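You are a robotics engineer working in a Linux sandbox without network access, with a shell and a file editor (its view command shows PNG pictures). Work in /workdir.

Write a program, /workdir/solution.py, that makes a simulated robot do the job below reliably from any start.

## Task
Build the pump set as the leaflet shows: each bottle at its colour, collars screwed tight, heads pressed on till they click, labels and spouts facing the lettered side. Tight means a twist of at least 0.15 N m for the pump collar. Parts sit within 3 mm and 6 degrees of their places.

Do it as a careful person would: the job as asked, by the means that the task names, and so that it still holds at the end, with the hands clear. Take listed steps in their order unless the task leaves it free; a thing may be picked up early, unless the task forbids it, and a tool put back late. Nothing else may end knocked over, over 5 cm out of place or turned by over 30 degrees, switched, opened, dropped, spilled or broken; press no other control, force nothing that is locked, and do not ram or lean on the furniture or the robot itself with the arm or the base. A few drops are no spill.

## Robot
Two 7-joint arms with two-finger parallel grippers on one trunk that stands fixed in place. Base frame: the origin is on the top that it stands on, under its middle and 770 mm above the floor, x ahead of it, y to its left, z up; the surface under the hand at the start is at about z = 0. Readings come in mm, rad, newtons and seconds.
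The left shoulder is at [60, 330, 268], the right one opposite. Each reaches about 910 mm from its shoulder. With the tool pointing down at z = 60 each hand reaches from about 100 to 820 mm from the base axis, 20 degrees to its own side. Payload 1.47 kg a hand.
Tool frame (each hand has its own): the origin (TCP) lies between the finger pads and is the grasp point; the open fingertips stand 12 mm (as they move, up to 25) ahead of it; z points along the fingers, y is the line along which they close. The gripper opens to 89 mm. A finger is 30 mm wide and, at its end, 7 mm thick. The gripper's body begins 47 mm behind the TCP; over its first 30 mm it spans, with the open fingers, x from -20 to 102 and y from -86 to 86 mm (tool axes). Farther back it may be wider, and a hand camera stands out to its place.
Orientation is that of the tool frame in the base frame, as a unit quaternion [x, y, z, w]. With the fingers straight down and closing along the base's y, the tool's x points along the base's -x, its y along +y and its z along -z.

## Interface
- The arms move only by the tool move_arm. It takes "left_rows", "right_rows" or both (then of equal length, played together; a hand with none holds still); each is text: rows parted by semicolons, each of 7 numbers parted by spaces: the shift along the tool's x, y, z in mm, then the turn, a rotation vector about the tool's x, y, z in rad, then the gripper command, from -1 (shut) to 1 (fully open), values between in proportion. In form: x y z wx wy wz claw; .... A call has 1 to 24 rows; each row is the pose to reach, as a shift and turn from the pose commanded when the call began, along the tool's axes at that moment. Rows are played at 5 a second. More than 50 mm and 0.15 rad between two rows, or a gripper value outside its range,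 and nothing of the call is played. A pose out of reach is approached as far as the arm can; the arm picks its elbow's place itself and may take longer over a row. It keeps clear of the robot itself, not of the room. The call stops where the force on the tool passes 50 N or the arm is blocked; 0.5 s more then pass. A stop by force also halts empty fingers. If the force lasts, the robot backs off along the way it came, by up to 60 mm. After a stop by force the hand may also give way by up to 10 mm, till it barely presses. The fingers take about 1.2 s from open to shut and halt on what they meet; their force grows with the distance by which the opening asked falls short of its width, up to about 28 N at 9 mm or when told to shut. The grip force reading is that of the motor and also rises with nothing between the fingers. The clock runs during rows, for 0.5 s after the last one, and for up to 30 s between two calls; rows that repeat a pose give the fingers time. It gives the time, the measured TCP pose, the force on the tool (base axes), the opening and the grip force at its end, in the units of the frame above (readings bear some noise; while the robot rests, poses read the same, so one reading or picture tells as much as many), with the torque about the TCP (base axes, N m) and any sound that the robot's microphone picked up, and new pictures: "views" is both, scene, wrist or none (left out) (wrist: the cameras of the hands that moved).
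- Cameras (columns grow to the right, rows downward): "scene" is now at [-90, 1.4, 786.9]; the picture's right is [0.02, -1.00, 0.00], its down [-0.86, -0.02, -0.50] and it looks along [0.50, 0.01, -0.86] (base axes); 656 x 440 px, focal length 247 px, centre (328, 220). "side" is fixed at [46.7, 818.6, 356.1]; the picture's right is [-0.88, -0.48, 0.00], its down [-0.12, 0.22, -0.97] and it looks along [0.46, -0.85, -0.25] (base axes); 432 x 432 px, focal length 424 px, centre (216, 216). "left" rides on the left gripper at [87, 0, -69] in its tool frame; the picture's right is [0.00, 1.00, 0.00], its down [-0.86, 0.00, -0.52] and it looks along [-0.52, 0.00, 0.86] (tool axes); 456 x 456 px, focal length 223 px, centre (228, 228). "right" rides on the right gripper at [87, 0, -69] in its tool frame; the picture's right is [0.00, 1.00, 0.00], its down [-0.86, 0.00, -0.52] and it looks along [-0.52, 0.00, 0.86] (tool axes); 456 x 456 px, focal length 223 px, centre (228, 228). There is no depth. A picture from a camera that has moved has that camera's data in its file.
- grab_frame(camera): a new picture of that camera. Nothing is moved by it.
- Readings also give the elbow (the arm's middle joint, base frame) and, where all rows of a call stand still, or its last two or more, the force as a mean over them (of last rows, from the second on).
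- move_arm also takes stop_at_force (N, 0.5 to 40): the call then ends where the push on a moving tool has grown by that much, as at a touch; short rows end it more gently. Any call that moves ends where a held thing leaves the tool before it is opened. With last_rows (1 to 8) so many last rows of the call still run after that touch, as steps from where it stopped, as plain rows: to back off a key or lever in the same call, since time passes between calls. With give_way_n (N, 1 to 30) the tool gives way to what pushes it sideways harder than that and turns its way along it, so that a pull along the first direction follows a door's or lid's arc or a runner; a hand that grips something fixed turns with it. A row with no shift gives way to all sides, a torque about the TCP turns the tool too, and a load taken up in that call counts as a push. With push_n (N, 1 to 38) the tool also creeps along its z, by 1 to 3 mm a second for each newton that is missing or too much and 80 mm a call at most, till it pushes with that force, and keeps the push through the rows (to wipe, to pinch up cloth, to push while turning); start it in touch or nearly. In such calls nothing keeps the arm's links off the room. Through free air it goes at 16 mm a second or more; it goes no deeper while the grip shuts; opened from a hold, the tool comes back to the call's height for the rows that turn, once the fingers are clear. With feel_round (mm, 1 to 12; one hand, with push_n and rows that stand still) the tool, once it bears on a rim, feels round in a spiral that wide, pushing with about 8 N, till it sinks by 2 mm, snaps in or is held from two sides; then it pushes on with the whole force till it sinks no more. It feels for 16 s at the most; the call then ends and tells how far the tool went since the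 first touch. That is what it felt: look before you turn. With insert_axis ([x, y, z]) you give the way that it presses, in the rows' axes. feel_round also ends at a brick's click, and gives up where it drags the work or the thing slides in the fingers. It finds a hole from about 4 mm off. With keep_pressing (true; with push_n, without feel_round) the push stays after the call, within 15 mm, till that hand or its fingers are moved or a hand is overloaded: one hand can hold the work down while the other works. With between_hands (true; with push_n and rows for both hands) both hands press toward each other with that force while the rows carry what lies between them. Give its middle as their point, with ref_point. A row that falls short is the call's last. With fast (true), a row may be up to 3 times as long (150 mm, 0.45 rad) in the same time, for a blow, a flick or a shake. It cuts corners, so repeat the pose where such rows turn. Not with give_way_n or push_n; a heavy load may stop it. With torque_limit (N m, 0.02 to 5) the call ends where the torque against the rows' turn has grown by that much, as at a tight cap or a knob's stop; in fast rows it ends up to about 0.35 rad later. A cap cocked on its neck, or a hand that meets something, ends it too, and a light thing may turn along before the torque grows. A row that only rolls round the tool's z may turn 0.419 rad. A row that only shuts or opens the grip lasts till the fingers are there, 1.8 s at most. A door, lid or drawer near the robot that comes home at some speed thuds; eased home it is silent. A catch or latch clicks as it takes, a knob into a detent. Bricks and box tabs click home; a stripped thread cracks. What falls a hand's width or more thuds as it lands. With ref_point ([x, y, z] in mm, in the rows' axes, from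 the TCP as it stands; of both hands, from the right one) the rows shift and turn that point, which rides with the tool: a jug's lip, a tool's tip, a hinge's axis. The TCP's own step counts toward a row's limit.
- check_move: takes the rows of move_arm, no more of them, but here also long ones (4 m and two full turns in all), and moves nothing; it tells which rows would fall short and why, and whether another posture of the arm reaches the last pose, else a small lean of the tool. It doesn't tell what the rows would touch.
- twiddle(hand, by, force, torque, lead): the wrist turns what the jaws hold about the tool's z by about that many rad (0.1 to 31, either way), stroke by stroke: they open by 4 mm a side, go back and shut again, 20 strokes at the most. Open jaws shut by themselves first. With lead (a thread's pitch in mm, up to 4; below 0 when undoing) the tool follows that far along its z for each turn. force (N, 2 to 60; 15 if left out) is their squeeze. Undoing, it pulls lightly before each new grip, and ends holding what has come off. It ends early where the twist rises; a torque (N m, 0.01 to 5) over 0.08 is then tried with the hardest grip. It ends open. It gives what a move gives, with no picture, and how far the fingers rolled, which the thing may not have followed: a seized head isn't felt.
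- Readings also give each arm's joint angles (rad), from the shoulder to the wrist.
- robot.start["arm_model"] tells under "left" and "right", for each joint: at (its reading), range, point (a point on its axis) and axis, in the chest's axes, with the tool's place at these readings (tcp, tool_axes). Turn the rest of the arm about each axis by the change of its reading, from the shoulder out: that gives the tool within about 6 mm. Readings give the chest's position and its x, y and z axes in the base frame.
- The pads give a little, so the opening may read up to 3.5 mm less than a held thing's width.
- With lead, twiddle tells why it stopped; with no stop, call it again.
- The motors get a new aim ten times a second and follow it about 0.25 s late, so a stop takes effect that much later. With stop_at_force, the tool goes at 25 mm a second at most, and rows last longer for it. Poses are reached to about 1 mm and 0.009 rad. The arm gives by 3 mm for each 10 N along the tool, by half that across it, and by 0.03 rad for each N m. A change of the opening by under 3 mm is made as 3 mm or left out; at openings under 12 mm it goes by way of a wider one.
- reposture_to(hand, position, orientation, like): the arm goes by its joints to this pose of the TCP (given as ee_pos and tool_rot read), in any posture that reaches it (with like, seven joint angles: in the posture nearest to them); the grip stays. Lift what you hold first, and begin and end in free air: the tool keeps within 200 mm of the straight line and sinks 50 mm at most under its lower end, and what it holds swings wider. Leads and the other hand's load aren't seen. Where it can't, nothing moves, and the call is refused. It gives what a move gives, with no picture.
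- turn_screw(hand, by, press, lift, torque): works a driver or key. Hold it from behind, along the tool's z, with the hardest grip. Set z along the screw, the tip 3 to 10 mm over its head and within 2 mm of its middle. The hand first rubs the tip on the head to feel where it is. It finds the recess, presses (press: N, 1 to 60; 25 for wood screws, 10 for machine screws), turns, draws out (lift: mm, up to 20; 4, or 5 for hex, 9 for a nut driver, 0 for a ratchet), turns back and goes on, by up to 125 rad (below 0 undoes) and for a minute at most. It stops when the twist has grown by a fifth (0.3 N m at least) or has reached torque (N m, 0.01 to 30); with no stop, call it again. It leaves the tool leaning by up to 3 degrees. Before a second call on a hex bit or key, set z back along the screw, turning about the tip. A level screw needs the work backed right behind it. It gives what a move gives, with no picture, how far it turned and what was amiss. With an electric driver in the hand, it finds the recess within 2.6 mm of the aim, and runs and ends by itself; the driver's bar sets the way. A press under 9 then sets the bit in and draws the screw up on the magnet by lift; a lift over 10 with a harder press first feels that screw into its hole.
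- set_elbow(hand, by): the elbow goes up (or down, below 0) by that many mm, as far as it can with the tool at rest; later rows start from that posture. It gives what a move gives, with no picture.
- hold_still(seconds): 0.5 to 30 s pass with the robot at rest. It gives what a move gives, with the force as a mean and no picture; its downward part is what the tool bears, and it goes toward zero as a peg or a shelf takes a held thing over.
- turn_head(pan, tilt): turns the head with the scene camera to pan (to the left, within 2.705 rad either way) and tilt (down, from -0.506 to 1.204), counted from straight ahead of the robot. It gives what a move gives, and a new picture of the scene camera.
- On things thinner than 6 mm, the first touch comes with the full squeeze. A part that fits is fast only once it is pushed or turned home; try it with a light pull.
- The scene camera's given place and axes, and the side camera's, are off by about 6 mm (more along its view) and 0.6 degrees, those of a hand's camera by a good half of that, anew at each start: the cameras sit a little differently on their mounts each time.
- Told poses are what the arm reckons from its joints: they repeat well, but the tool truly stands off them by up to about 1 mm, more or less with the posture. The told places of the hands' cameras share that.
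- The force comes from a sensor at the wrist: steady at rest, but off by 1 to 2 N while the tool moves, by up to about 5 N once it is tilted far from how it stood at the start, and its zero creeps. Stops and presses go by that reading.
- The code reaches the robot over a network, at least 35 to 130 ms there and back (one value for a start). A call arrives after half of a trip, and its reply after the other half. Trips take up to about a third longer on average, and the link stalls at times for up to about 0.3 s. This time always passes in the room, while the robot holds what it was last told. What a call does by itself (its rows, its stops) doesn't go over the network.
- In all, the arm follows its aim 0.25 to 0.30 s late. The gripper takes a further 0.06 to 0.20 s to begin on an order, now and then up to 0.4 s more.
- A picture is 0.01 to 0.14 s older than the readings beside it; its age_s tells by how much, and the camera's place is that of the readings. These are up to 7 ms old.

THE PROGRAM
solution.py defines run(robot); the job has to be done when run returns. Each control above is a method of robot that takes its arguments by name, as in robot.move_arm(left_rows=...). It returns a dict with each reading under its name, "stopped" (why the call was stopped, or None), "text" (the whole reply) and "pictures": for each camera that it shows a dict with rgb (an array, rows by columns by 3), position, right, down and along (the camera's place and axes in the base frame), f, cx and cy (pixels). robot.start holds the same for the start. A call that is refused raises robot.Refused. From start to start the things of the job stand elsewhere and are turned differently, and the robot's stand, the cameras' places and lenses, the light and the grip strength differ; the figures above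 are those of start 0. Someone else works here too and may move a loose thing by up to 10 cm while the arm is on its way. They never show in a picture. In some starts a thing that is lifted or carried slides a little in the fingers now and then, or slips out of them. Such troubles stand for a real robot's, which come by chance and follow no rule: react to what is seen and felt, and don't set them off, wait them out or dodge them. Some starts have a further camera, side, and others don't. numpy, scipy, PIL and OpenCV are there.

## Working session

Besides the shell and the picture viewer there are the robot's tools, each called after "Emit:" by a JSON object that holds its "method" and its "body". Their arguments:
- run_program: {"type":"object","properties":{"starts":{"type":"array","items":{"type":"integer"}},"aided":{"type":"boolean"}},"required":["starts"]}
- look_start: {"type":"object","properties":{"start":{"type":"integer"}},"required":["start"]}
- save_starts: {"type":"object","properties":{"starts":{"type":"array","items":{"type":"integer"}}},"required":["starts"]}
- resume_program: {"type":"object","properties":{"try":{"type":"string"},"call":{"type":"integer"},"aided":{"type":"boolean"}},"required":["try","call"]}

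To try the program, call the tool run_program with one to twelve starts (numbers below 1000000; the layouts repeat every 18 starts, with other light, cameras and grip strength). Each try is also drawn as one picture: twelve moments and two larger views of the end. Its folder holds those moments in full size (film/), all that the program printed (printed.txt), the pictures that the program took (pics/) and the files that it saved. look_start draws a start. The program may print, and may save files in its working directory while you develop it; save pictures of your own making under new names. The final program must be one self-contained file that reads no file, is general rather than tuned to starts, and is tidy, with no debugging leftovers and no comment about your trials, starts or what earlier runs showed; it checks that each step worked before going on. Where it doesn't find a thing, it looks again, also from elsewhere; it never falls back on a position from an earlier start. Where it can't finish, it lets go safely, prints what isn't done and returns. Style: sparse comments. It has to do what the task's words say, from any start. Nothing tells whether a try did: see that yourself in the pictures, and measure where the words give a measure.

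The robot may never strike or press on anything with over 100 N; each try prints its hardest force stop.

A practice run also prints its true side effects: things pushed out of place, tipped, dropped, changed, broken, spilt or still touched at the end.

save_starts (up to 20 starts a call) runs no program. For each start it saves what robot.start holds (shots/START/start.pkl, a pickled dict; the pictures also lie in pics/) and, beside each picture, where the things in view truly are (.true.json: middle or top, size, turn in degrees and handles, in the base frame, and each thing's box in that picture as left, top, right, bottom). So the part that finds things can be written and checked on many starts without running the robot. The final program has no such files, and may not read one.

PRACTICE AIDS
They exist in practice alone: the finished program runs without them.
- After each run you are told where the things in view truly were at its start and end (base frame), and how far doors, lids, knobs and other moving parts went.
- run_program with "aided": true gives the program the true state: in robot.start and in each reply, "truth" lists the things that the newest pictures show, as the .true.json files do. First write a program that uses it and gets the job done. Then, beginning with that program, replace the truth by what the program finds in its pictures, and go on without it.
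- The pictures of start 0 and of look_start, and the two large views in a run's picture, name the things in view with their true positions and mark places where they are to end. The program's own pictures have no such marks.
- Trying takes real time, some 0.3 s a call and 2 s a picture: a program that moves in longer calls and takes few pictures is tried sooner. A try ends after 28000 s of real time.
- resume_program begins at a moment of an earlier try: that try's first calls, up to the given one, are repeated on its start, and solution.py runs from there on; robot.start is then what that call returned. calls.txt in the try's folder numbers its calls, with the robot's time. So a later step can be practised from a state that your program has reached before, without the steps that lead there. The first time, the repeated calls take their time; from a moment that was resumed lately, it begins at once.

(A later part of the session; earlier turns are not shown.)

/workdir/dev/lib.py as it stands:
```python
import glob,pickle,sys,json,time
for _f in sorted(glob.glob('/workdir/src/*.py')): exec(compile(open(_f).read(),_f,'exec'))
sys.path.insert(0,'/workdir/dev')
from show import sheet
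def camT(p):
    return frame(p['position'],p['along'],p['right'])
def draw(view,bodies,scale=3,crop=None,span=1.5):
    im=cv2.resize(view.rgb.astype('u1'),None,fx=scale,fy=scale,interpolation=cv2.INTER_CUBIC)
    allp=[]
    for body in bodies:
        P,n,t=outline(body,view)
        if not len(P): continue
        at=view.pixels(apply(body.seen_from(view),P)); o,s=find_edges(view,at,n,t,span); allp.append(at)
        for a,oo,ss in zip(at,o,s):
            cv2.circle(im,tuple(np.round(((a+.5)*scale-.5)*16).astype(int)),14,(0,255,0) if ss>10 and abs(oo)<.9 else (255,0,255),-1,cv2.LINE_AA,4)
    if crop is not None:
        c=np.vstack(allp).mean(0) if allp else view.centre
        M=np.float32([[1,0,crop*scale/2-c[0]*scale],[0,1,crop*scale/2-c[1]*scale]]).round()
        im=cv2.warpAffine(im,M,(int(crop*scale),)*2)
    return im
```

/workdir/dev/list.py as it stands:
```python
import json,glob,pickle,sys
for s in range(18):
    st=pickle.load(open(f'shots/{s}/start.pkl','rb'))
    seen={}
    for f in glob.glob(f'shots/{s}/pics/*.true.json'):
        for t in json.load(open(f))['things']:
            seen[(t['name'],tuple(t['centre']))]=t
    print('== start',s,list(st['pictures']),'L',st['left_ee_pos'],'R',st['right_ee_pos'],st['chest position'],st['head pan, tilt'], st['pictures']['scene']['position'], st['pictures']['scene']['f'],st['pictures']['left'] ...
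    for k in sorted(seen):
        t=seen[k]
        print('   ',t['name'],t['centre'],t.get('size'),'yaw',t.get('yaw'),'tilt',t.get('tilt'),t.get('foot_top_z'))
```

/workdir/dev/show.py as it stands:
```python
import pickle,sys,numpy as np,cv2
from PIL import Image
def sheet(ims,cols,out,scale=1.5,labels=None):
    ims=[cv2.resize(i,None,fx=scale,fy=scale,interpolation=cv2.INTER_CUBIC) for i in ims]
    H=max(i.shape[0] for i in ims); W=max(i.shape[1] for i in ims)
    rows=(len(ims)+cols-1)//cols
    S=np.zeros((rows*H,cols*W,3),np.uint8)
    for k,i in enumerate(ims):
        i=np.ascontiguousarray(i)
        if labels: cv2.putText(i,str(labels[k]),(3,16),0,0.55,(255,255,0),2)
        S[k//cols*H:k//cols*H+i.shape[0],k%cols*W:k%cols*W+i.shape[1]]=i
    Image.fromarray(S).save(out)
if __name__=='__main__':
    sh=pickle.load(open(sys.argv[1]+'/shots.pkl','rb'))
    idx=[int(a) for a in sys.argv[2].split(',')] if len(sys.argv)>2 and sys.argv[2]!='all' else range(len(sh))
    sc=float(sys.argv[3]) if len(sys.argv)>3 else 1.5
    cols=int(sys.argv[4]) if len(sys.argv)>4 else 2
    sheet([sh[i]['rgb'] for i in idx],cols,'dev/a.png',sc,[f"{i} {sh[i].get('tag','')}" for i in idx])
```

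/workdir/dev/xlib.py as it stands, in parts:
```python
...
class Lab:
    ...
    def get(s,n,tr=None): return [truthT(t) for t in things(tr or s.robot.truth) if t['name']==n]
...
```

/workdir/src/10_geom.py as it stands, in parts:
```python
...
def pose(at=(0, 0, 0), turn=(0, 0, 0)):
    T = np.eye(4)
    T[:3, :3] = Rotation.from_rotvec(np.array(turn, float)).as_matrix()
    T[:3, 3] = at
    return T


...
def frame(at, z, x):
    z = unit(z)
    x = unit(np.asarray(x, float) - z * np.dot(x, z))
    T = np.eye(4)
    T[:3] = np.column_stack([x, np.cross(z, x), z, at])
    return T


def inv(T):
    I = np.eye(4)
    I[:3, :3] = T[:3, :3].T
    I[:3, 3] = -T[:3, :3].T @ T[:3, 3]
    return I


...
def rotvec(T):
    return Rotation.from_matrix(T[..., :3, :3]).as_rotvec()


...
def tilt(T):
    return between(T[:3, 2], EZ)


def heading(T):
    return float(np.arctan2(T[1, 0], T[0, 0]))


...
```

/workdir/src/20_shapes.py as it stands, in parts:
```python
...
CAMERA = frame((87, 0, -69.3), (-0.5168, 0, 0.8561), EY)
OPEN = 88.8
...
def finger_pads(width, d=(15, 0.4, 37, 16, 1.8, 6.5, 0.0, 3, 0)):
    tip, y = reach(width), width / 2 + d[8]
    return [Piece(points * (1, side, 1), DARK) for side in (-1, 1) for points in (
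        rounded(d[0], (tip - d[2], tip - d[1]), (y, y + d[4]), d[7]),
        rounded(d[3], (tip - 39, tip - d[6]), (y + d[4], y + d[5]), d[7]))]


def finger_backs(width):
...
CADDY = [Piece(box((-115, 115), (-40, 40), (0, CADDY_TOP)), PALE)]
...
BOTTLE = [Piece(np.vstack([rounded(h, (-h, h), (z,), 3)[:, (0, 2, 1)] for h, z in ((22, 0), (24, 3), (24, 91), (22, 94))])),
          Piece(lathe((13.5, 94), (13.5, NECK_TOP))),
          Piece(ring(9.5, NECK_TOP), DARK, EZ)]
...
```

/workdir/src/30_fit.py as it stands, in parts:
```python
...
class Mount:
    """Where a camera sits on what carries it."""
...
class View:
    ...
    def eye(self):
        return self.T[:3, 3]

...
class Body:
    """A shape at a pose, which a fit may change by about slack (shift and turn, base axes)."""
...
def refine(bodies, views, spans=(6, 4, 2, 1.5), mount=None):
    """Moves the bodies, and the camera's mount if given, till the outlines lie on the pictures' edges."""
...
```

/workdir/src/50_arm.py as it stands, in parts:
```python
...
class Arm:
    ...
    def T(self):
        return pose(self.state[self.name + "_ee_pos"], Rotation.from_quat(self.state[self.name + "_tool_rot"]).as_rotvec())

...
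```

View /workdir/dev/a.png

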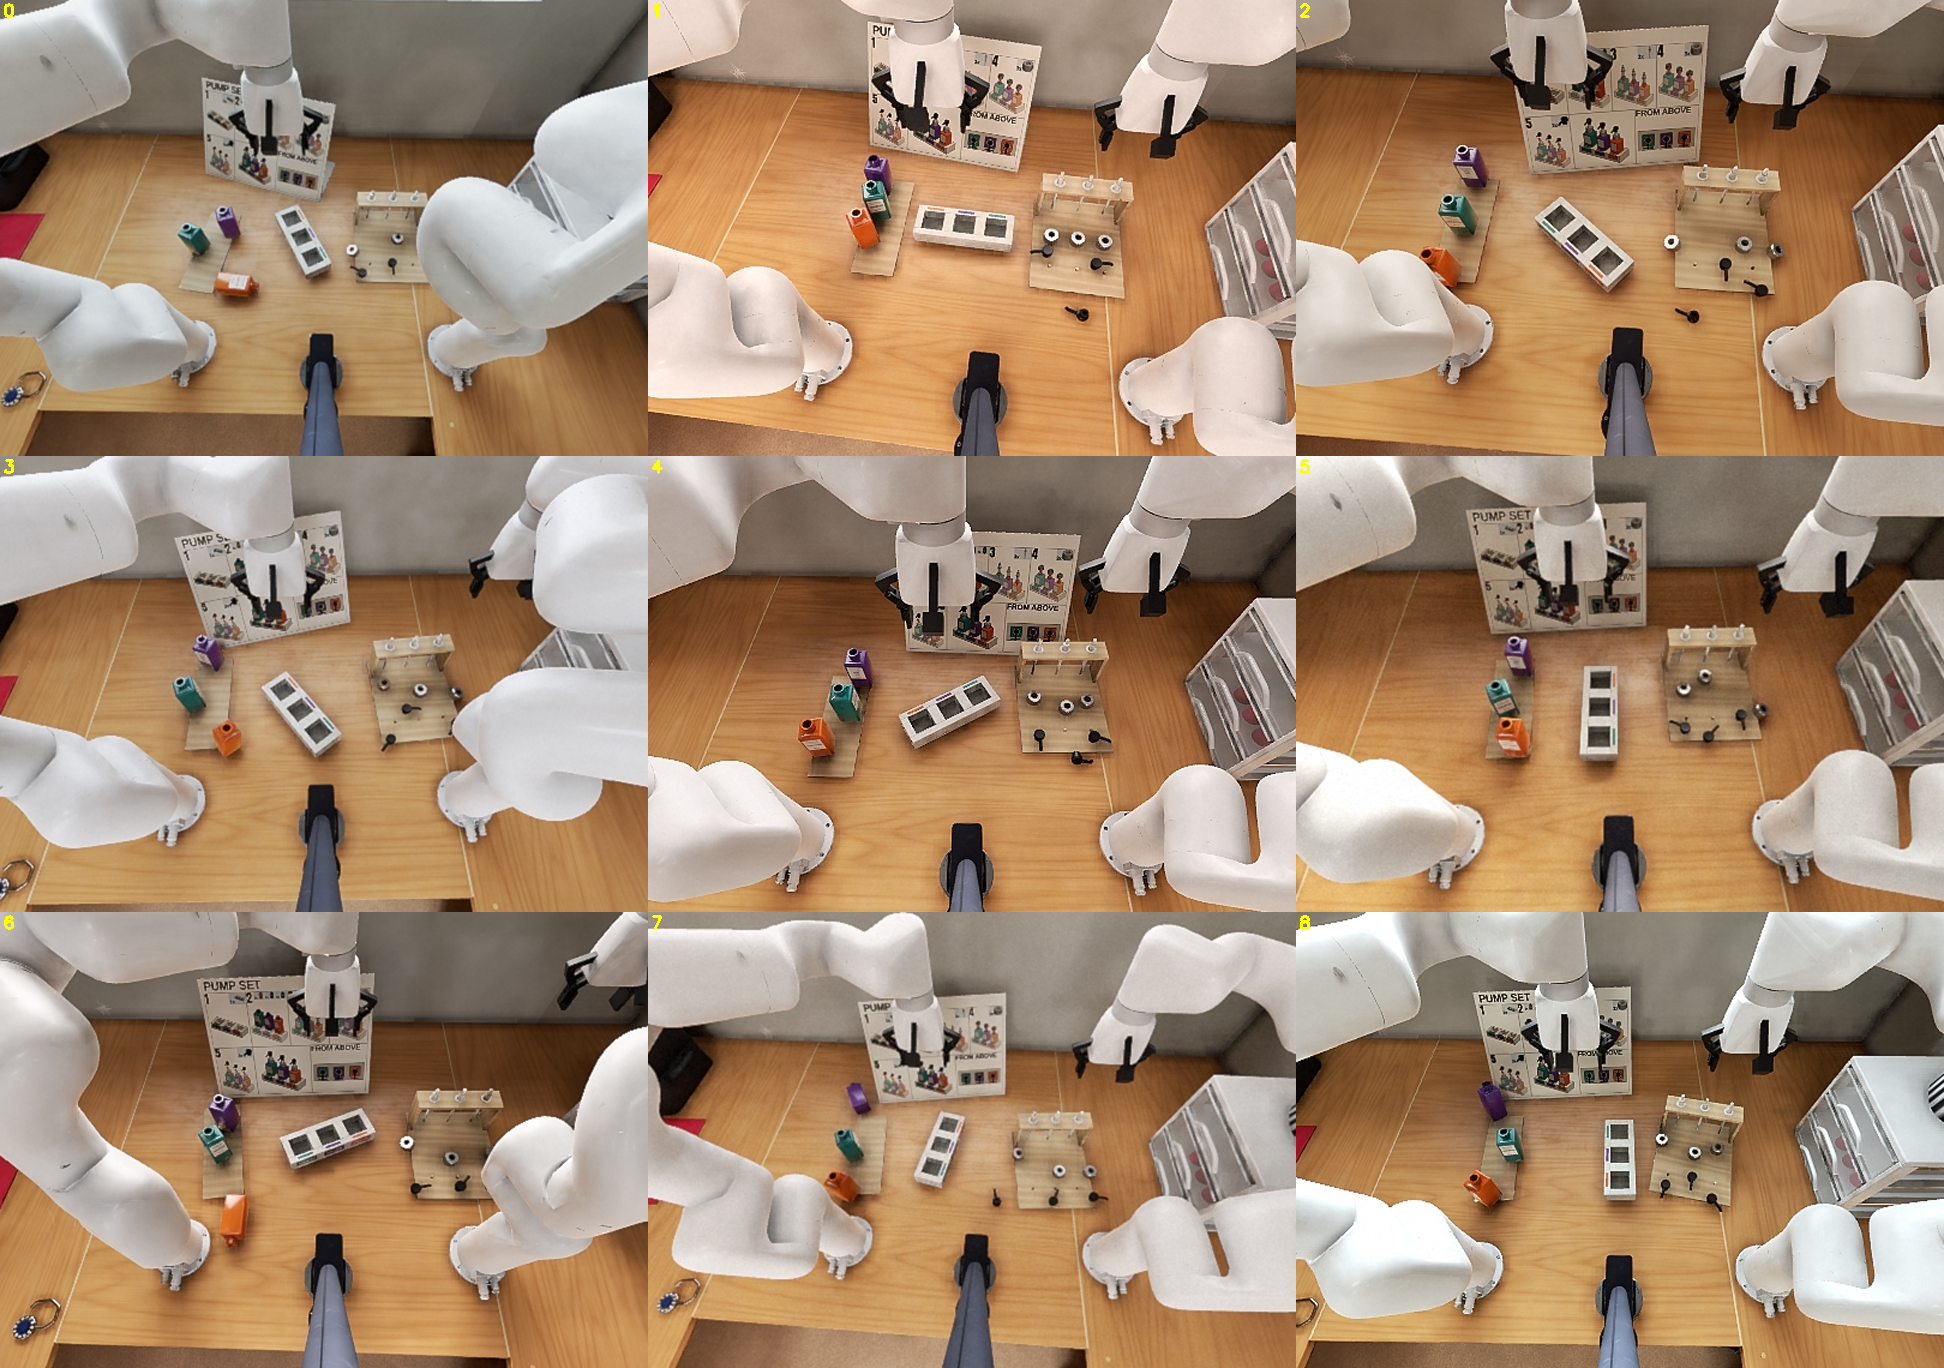

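View /workdir/dev/b.png

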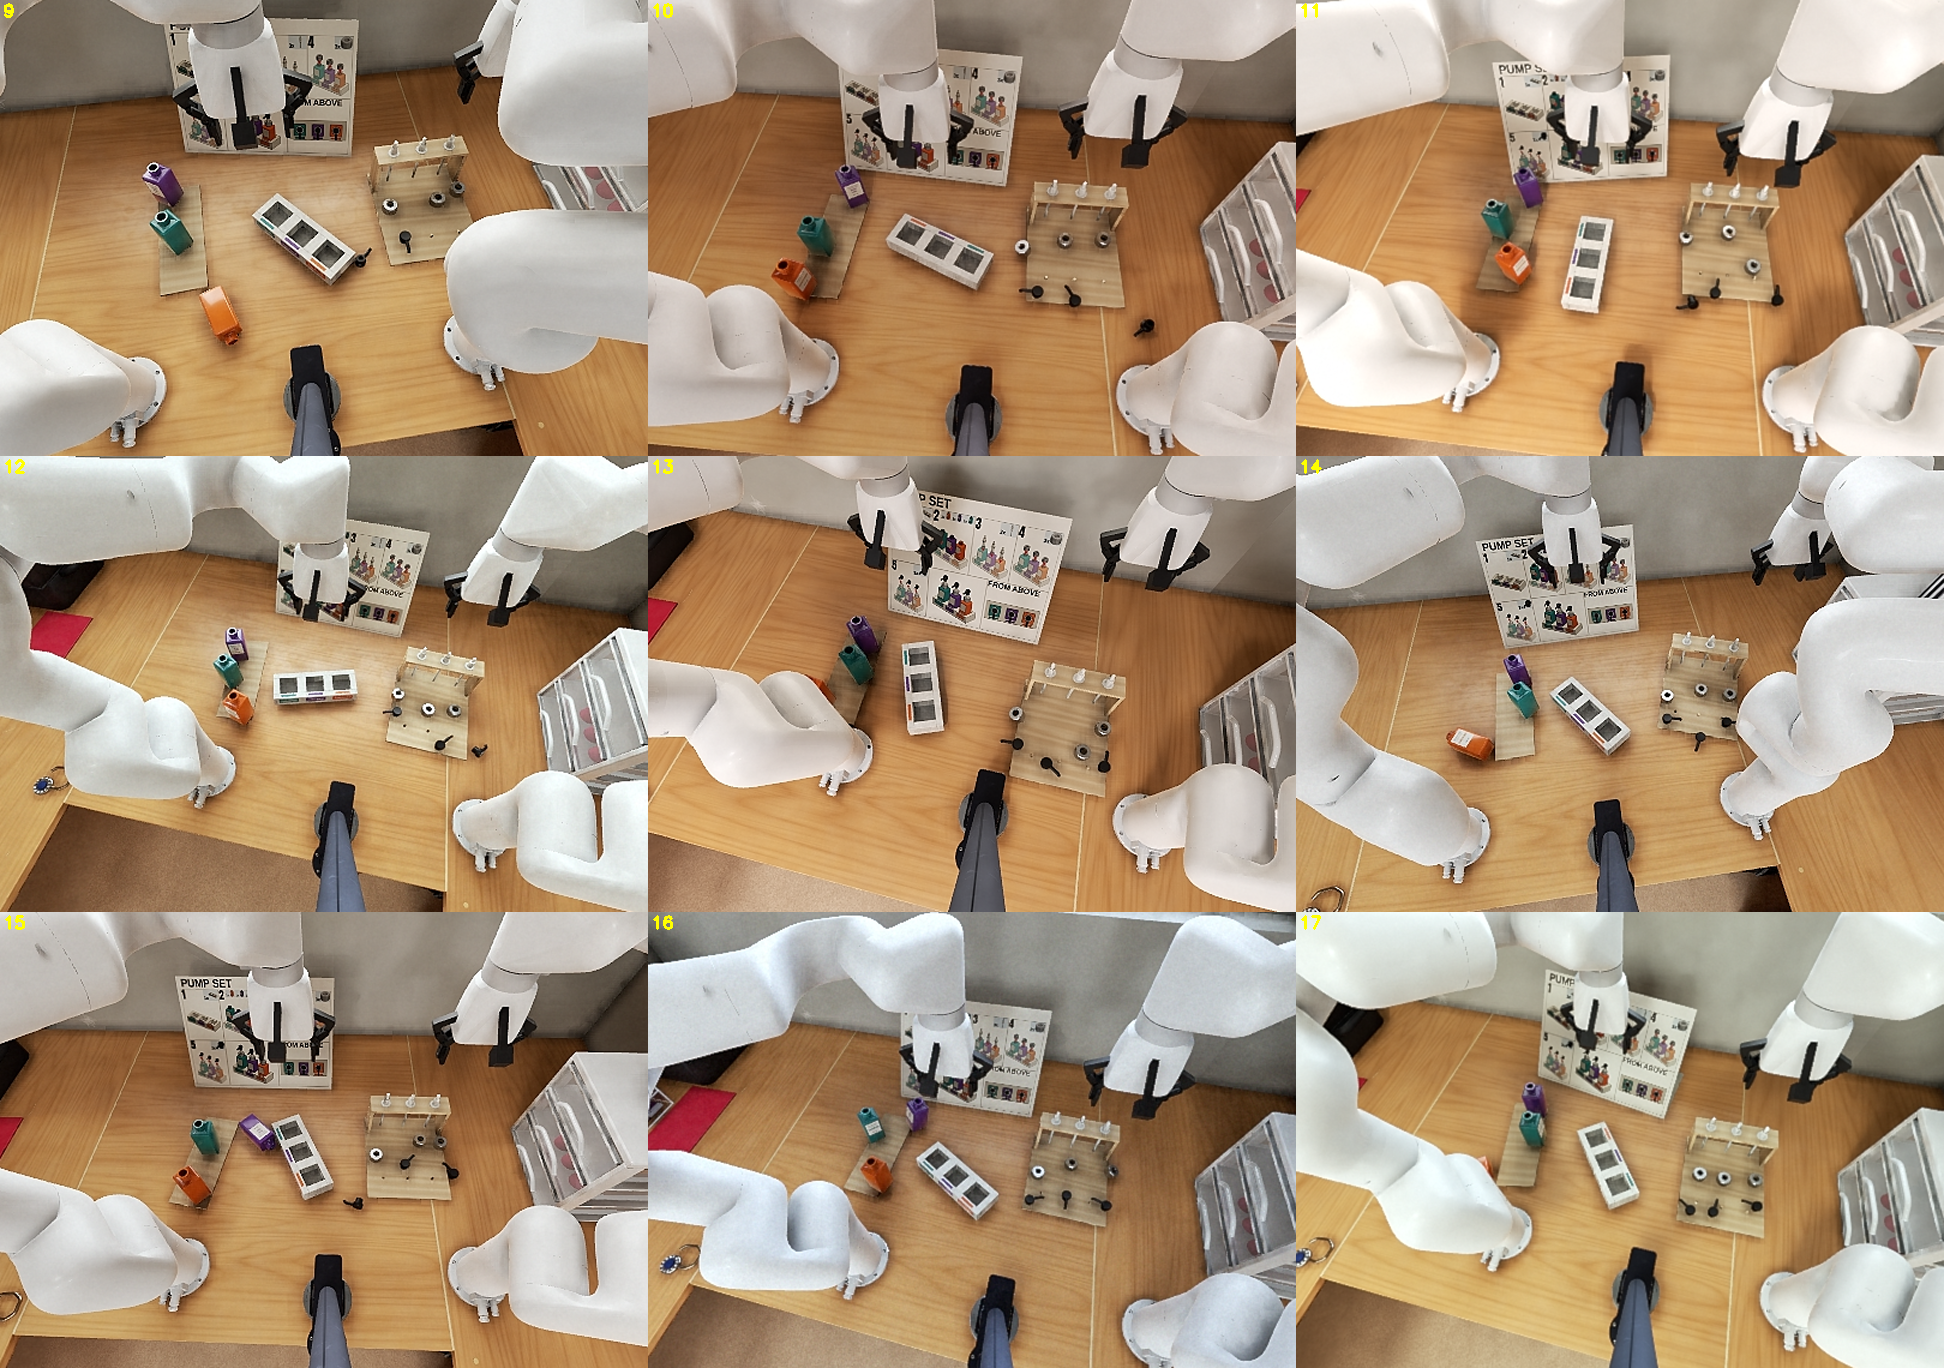

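```bash
cd /workdir; cat > dev/list2.py <<'E'
import json,glob,pickle
for s in range(18):
    seen={}
    for f in glob.glob(f'shots/{s}/pics/*.true.json'):
        for t in json.load(open(f))['things']:
            seen[(t['name'],tuple(t['centre']))]=t
    sh={'pump caddy':'CAD','pump parts rack':'RACK','bottle board':'BRD','leaflet':'LF','pump collar':'c','pump head':'h','teal pump bottle':'T','purple pump bottle':'P','orange pump bottle':'O'}
    out=[]
    for k in sorted(seen):
        t=seen[k]
        if t['name']=='dip tube pump' and t['tilt']==0: continue
        if t['name'] not in sh: continue
        n=sh.get(t['name'],t['name'])
        out.append('%s(%d,%d,%d|%d%s)'%(n,*t['centre'],t.get('yaw',0),('/%d'%t['tilt']) if t.get('tilt') else ''))
    print(s,' '.join(out))
E
python3 dev/list2.py; python3 dev/list.py | grep -v "pump\|board\|leaflet\|==" | sort | cut -c1-120 | head -40
```

```text
0 O(219,232,24|175/90) CAD(366,63,20|28) c(335,-89,16|161/26) c(378,-313,16|-7/22) c(378,-225,18|-25) h(265,-353,11|56/180) h(268,-100,19|149) h(281,-200,19|-90) P(402,281,64|-161) T(343,367,64|156)
1 BRD(375,272,4|-90) O(329,300,64|-148) CAD(378,75,20|88) c(377,-255,18|-91) c(378,-193,18|-91) c(380,-131,18|-91) h(202,-188,11|-18/180) h(317,-245,19|5) h(334,-108,19|-171) RACK(373,-192,56|-91) P(482,300,64|176) T(406,288,64|-70)
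2 LF(590,69,133|-80) O(183,388,64|-94) CAD(275,108,20|-131) c(287,-313,16|-144/22) c(290,-88,16|45/23) c(296,-244,18|-123) h(134,-119,11|-19/180) h(197,-259,19|150) h(231,-200,19|-90) RACK(315,-200,56|-90) P(433,383,64|-89) T(305,380,64|-90)
3 LF(633,132,133|-76) O(197,219,61|131/13) CAD(276,51,20|38) c(329,-362,15|145/21) c(337,-266,18|-19) c(360,-172,18|122) h(190,-164,19|-129) h(229,-333,19|-127) h(282,-235,19|1) RACK(328,-248,56|-85) P(440,299,64|-111) T(314,329,64|24)
4 LF(637,-43,133|-92) O(261,327,64|-81) CAD(352,43,20|120) c(367,-237,18|-62) c(386,-288,18|-89) c(394,-160,18|-134) h(240,-258,8|-45/75) h(277,-164,19|-89) h(284,-302,19|-18) RACK(380,-226,56|-89) P(448,267,64|-90) T(349,281,64|2)
5 O(252,221,64|-96) CAD(333,39,20|-1) c(330,-338,15|102/21) c(390,-161,18|-90) c(425,-218,18|58) h(272,-212,19|46) h(292,-142,19|150) h(302,-286,19|-90) RACK(385,-223,56|-90) P(464,233,64|-97) T(344,256,64|-65)
6 LF(586,110,133|-87) O(118,215,24|0/90) CAD(341,7,20|-65) c(290,-300,18|110) c(305,-406,18|-22) c(332,-197,16|21/22) h(210,-217,19|14) h(225,-319,19|45) h(226,-396,19|31) P(388,272,64|70) T(297,280,64|-53)
7 LF(637,153,133|-81) O(188,361,64|71) CAD(341,119,20|-12) c(285,-223,18|38) c(289,-310,18|112) c(335,-109,18|-118) h(201,-47,11|-79/180) h(206,-205,19|66) h(212,-322,19|-6) RACK(306,-205,56|-86) P(516,415,24|29/90) T(314,377,64|25)
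8 O(239,334,64|-120) CAD(351,2,20|-179) c(369,-204,18|-101) c(387,-268,18|12) c(412,-116,18|164) h(223,-238,19|-59) h(260,-113,19|-110) h(283,-186,19|-101) RACK(365,-203,56|-101) P(516,370,62|49/15) T(367,290,64|-82)
9 O(173,156,24|20/90) CAD(329,-22,20|-140) c(381,-229,18|88) c(385,-342,18|84) c(405,-396,18|-171) h(263,-452,9|-5/90) h(270,-148,11|-137/180) h(283,-243,19|-89) RACK(367,-304,56|-89) P(490,273,64|-122) T(362,249,64|41)
10 BRD(349,350,4|-93) LF(659,160,133|-94) O(229,385,64|-14) CAD(339,101,20|67) c(363,-86,15|45/21) c(390,-182,18|-2) c(399,-269,18|-11) h(196,-335,11|39/180) h(253,-189,19|117) h(255,-103,19|179) RACK(365,-200,56|-90) P(475,324,64|-57) T(333,368,64|86)
11 BRD(360,317,4|-90) LF(669,166,133|-80) O(273,276,64|-27) CAD(312,114,20|178) c(340,-267,18|3) c(403,-110,18|-122) c(429,-215,18|119) h(236,-115,8|-124/75) h(273,-314,19|81) h(275,-180,19|76) RACK(385,-208,56|-90) P(487,293,64|35) T(385,341,64|167)
12 BRD(343,335,4|-84) LF(693,101,133|-93) O(221,298,64|-107) CAD(342,122,20|-74) c(335,-196,18|-160) c(348,-266,18|-93) c(367,-111,18|126) h(247,-238,19|48) h(254,-337,8|7/75) h(308,-99,19|-166) RACK(347,-204,56|-93) P(414,369,64|-70) T(322,362,64|58)
13 BRD(264,392,4|-87) LF(560,155,133|-92) O(166,426,64|-99) CAD(260,206,20|-159) c(182,-188,18|-179) c(239,-31,16|-142/26) c(250,-229,18|148) h(130,-123,19|-33) h(166,-30,19|-180) h(172,-238,19|81) RACK(222,-141,56|-90) P(342,378,64|-137) T(262,363,64|141)
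14 O(280,329,24|-28/90) CAD(323,21,20|-143) c(335,-368,18|-111) c(351,-196,18|70) c(360,-294,18|-108) h(212,-251,10|-116/24) h(249,-347,19|-13) h(280,-195,19|-10) RACK(355,-292,56|-108) P(459,201,64|108) T(367,185,64|130)
15 O(238,329,64|45) CAD(349,77,20|-154) c(355,-120,18|165) c(399,-295,18|-90) c(405,-241,18|-156) h(226,-59,9|-107/90) h(320,-310,11|123) h(339,-203,19|46) RACK(365,-200,56|-90) P(409,195,24|136/90) T(373,325,64|-176)
16 BRD(354,398,4|-93) LF(669,209,133|-89) O(258,357,64|164) CAD(309,163,20|-122) c(379,-45,18|103) c(427,-130,18|-138) c(429,-238,16|103/23) h(298,-47,19|25) h(312,-124,19|-90) h(325,-211,19|159) RACK(396,-125,56|-90) P(471,321,61|-133/12) T(403,434,64|-45)
17 BRD(309,382,4|-78) LF(609,208,133|-100) O(177,477,24|-147/90) CAD(290,139,20|37) c(316,-102,18|-88) c(318,-164,18|-88) c(333,-242,18|-16) h(220,-80,19|142) h(234,-147,19|78) h(263,-234,19|169) RACK(313,-164,56|-88) P(415,377,64|98) T(324,348,64|8)
    hair roller [250.0, -654.0, 133.0] [40.0, 40.0, 60.0] yaw 180.0 tilt 0 [103.0, 163.0]
    hair roller [300.0, -554.0, 133.0] [40.0, 40.0, 60.0] yaw 180.0 tilt 0 [103.0, 163.0]
    hair roller [300.0, -554.0, 133.0] [40.0, 40.0, 60.0] yaw 180.0 tilt 0 [103.0, 163.0]
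    hair roller [300.0, -554.0, 133.0] [40.0, 40.0, 60.0] yaw 180.0 tilt 0 [103.0, 163.0]
    hair roller [300.0, -554.0, 133.0] [40.0, 40.0, 60.0] yaw 180.0 tilt 0 [103.0, 163.0]
    hair roller [300.0, -604.0, 133.0] [40.0, 40.0, 60.0] yaw -180.0 tilt 0 [103.0, 163.0]
    hair roller [300.0, -604.0, 133.0] [40.0, 40.0, 60.0] yaw 180.0 tilt 0 [103.0, 163.0]
    hair roller [300.0, -654.0, 133.0] [40.0, 40.0, 60.0] yaw -180.0 tilt 0 [103.0, 163.0]
    hair roller [300.0, -654.0, 133.0] [40.0, 40.0, 60.0] yaw 180.0 tilt 0 [103.0, 163.0]
    hair roller [300.0, -654.0, 133.0] [40.0, 40.0, 60.0] yaw 180.0 tilt 0 [103.0, 163.0]
    hair roller [350.0, -554.0, 133.0] [40.0, 40.0, 60.0] yaw 180.0 tilt 0 [103.0, 163.0]
    hair roller [350.0, -554.0, 133.0] [40.0, 40.0, 60.0] yaw 180.0 tilt 0 [103.0, 163.0]
    hair roller [350.0, -554.0, 133.0] [40.0, 40.0, 60.0] yaw 180.0 tilt 0 [103.0, 163.0]
    hair roller [350.0, -604.0, 133.0] [40.0, 40.0, 60.0] yaw 180.0 tilt 0 [103.0, 163.0]
    hair roller [350.0, -604.0, 133.0] [40.0, 40.0, 60.0] yaw 180.0 tilt 0 [103.0, 163.0]
    hair roller [350.0, -654.0, 133.0] [40.0, 40.0, 60.0] yaw -180.0 tilt 0 [103.0, 163.0]
    hair roller [350.0, -654.0, 133.0] [40.0, 40.0, 60.0] yaw 180.0 tilt 0 [103.0, 163.0]
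    sand satin eyeshadow palette lid [265.0, -634.0, 205.0] None yaw None tilt None None
    striped box [305.0, -715.0, 325.0] [218.0, 150.0, 80.0] yaw -115.0 tilt 0 [285.0, 365.0]
    striped box lid [305.0, -715.0, 377.0] [222.0, 153.0, 24.0] yaw -115.0 tilt 0 [365.0, 389.0]
```

```bash
cd /workdir; cat >> dev/lib.py <<'E'
def load(run): return pickle.load(open(glob.glob('/workdir/runs/%s*/shots.pkl'%run)[0],'rb'))
def mkview(s,mount):
    st=s['state']; n=s['cam']
    carrier=frame(s['position'],s['along'],s['right'])@inv(CAMERA); carrier[:3,3]=st[n+'_ee_pos']
    return View(s,mount,carrier,st[n+'_grip_width'])
def truthT(t):
    off={'pump caddy':(0,0,20),'pump collar':(0,0,10),'pump head':(0,-13.5,11.2),'dip tube pump':(0,0,-31),'pump parts rack':(0,0,56),'leaflet':(0,0,133),'bottle board':(0,0,4)}.get(t['name'],(0,0,56))
    return pose(t['centre'],(0,0,np.radians(t['yaw'])))@pose(-np.array(off,float))
def tget(s,n): return [truthT(t) for t in s['truth'] if t['name']==n]
def fmt(T): return '%s yaw %.1f tilt %.1f'%(T[:3,3].round(1),np.degrees(heading(T)),np.degrees(tilt(T)))
np.set_printoptions(suppress=True,linewidth=160)
E
cat > dev/cal3.py <<'E'
exec(open('/workdir/dev/lib.py').read())
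for run in ('009','011'):
  sh=load(run)
  for cam in ('right','left'):
    m=Mount(CAMERA); ss=[s for s in sh if s['cam']==cam and s['tag']=='cal' and s['state']['t']>9]
    if run=='011' and cam=='right': ss=ss[-3:]
    vs=[mkview(s,m) for s in ss]
    cb=Body(CADDY,tget(ss[-1],'pump caddy')[0],(20,20,.01,.0001,.0001,.1))
    fing=Body(finger_pads(OPEN),np.eye(4),[0]*6,held='fingers',screens=[(finger_backs(OPEN),np.eye(4))])
    refine([fing],vs,(10,8,6,4,2),m)
    fing.slack=np.array([3,3,3,1e-5,1e-5,1e-5])
    refine([cb,fing],vs,(6,4,2,1.5,1.5,1.5),m)
    d=inv(CAMERA)@m.T
    print(run,cam,len(vs),d[:3,3].round(2),np.degrees(rotvec(d)).round(2),fmt(cb.T),cb.support,'fing',fing.T[:3,3].round(2),fing.support)
    if run=='011' and cam=='left':
        cv2.imwrite('dev/a.png',draw(vs[0],[cb,fing],3)[...,::-1])
E
python3 dev/cal3.py
```

```text
009 right 2 [-1.01  1.82  0.17] [ 0.41  0.01 -0.34] [442.6  63.8  -0. ] yaw 90.9 tilt 0.0 0.9827348066298343 fing [ 0.45 -0.29 -1.64] 0.7666666666666667
009 left 3 [ 1.25  0.33 -0.56] [-0.33  0.26 -0.19] [443.2  64.   -0. ] yaw 90.8 tilt 0.0 0.9913941480206541 fing [ 0.33 -0.12 -1.7 ] 0.7560975609756098
011 right 3 [-0.24  1.56  0.51] [ 0.41 -0.19 -0.32] [377.1  75.1  -0. ] yaw 88.4 tilt 0.0 0.9879776728209532 fing [ 0.48  0.03 -1.21] 0.7690763052208835
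011 left 3 [ 0.73  0.25 -0.32] [-0.34  0.44 -0.23] [378.   75.1  -0. ] yaw 88.6 tilt 0.0 0.9802913453299057 fing [ 0.25 -0.21 -1.46] 0.7586912065439673
```

View /workdir/dev/a.png

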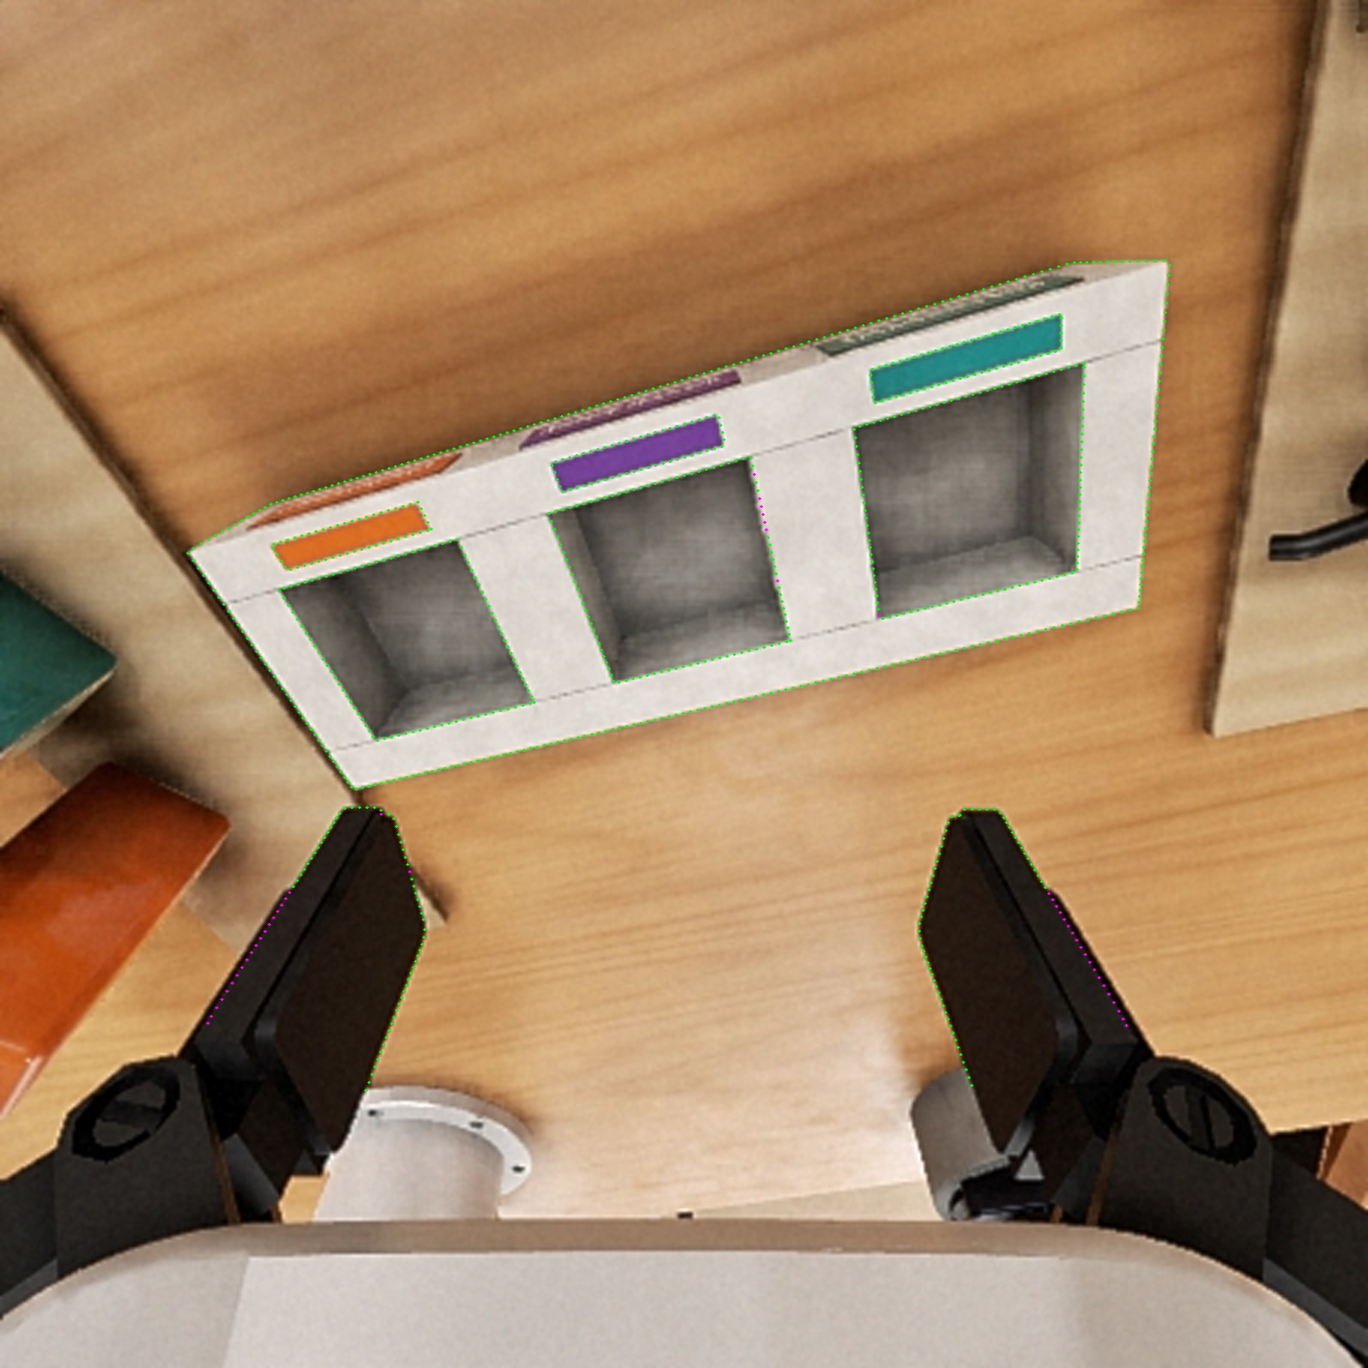

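```bash
cd /workdir; cat > dev/sh1.py <<'E'
exec(open('/workdir/dev/lib.py').read())
M={'right':Mount(CAMERA),'left':Mount(CAMERA)}
M['right'].T=CAMERA@pose([-0.24,1.56,0.51],np.radians([0.41,-0.19,-0.32])); M['left'].T=CAMERA@pose([0.73,0.25,-0.32],np.radians([-0.34,0.44,-0.23]))
if __name__=='__main__':
  for run in ('011','012','013'):
    sh=load(run); print(run,[(i,s['tag'],int(s['state'][s['cam']+'_ee_pos'][2])) for i,s in enumerate(sh)])
  sh=load('011'); ims=[]
  for i,c in ((7,'teal'),(8,'teal'),(11,'purple'),(12,'purple'),(15,'orange'),(16,'orange')):
    s=sh[i]; v=mkview(s,M[s['cam']]); b=Body(BOTTLE,tget(s,c+' pump bottle')[0],(1,1,.5,.003,.003,.02)); refine([b],[v],(2,1.5)); print(i,fmt(b.T),b.support)
    ims.append(draw(v,[b],3 if i%2==0 else 3,220))
  sheet(ims,3,'dev/a.png',1)
E
python3 dev/sh1.py
```

```text
011 [(0, '', 150), (1, 'cal', 130), (2, 'cal', 130), (3, 'cal', 129), (4, 'cal', 130), (5, 'cal', 129), (6, 'cal', 129), (7, 'bottle', 168), (8, 'bottle', 226), (9, 'bottle', 134), (10, 'bottle', 169), (11, 'bottle', 167), (12, 'bottle', 226), (13, 'bottle', 134), (14, 'bottle', 176), (15, 'bottle', 168), (16, 'bottle', 226), (17, 'bottle', 134), (18, 'bottle', 171), (19, 'pump', 181), (20, 'pump', 276), (21, 'pump', 263), (22, 'pump', 183), (23, 'pump', 182), (24, 'pump', 275), (25, 'pump', 264), (26, 'pump', 183), (27, 'pump', 182), (28, 'pump', 275), (29, 'pump', 263), (30, 'pump', 181), (31, 'pump', 222)]
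012 [(0, 'collar', 76), (1, 'collar', 217), (2, 'collar', 200), (3, 'collar', 158), (4, 'collar', 148), (5, 'collar', 147), (6, 'collar', 187), (7, 'collar', 76), (8, 'collar', 216), (9, 'collar', 200), (10, 'collar', 144)]
013 [(0, 'collar', 142), (1, 'collar', 139), (2, 'collar', 135), (3, 'collar', 135), (4, 'collar', 135), (5, 'collar', 135), (6, 'collar', 175), (7, 'head', 82), (8, 'head', 232), (9, 'head', 221), (10, 'head', 203), (11, 'head', 192), (12, 'head', 183), (13, 'head', 223), (14, 'head', 83), (15, 'head', 231), (16, 'head', 221), (17, 'head', 203), (18, 'head', 191), (19, 'head', 181), (20, 'head', 204), (21, 'head', 230), (22, 'head', 230), (23, 'head', 230)]
7 [405.8 288.8   7.7] yaw -70.0 tilt 0.0 0.7236842105263158
8 [404.7 289.2 137.8] yaw -70.5 tilt 0.0 0.47058823529411764
11 [481.4 300.1   7.8] yaw 176.3 tilt 0.0 0.5099337748344371
12 [480.8 300.2 136.6] yaw 177.0 tilt 0.1 0.5268817204301075
15 [329.6 300.6   7.7] yaw -147.3 tilt 0.0 0.5460526315789473
16 [331.  300.3 137.5] yaw -146.4 tilt 0.1 0.5081081081081081
```

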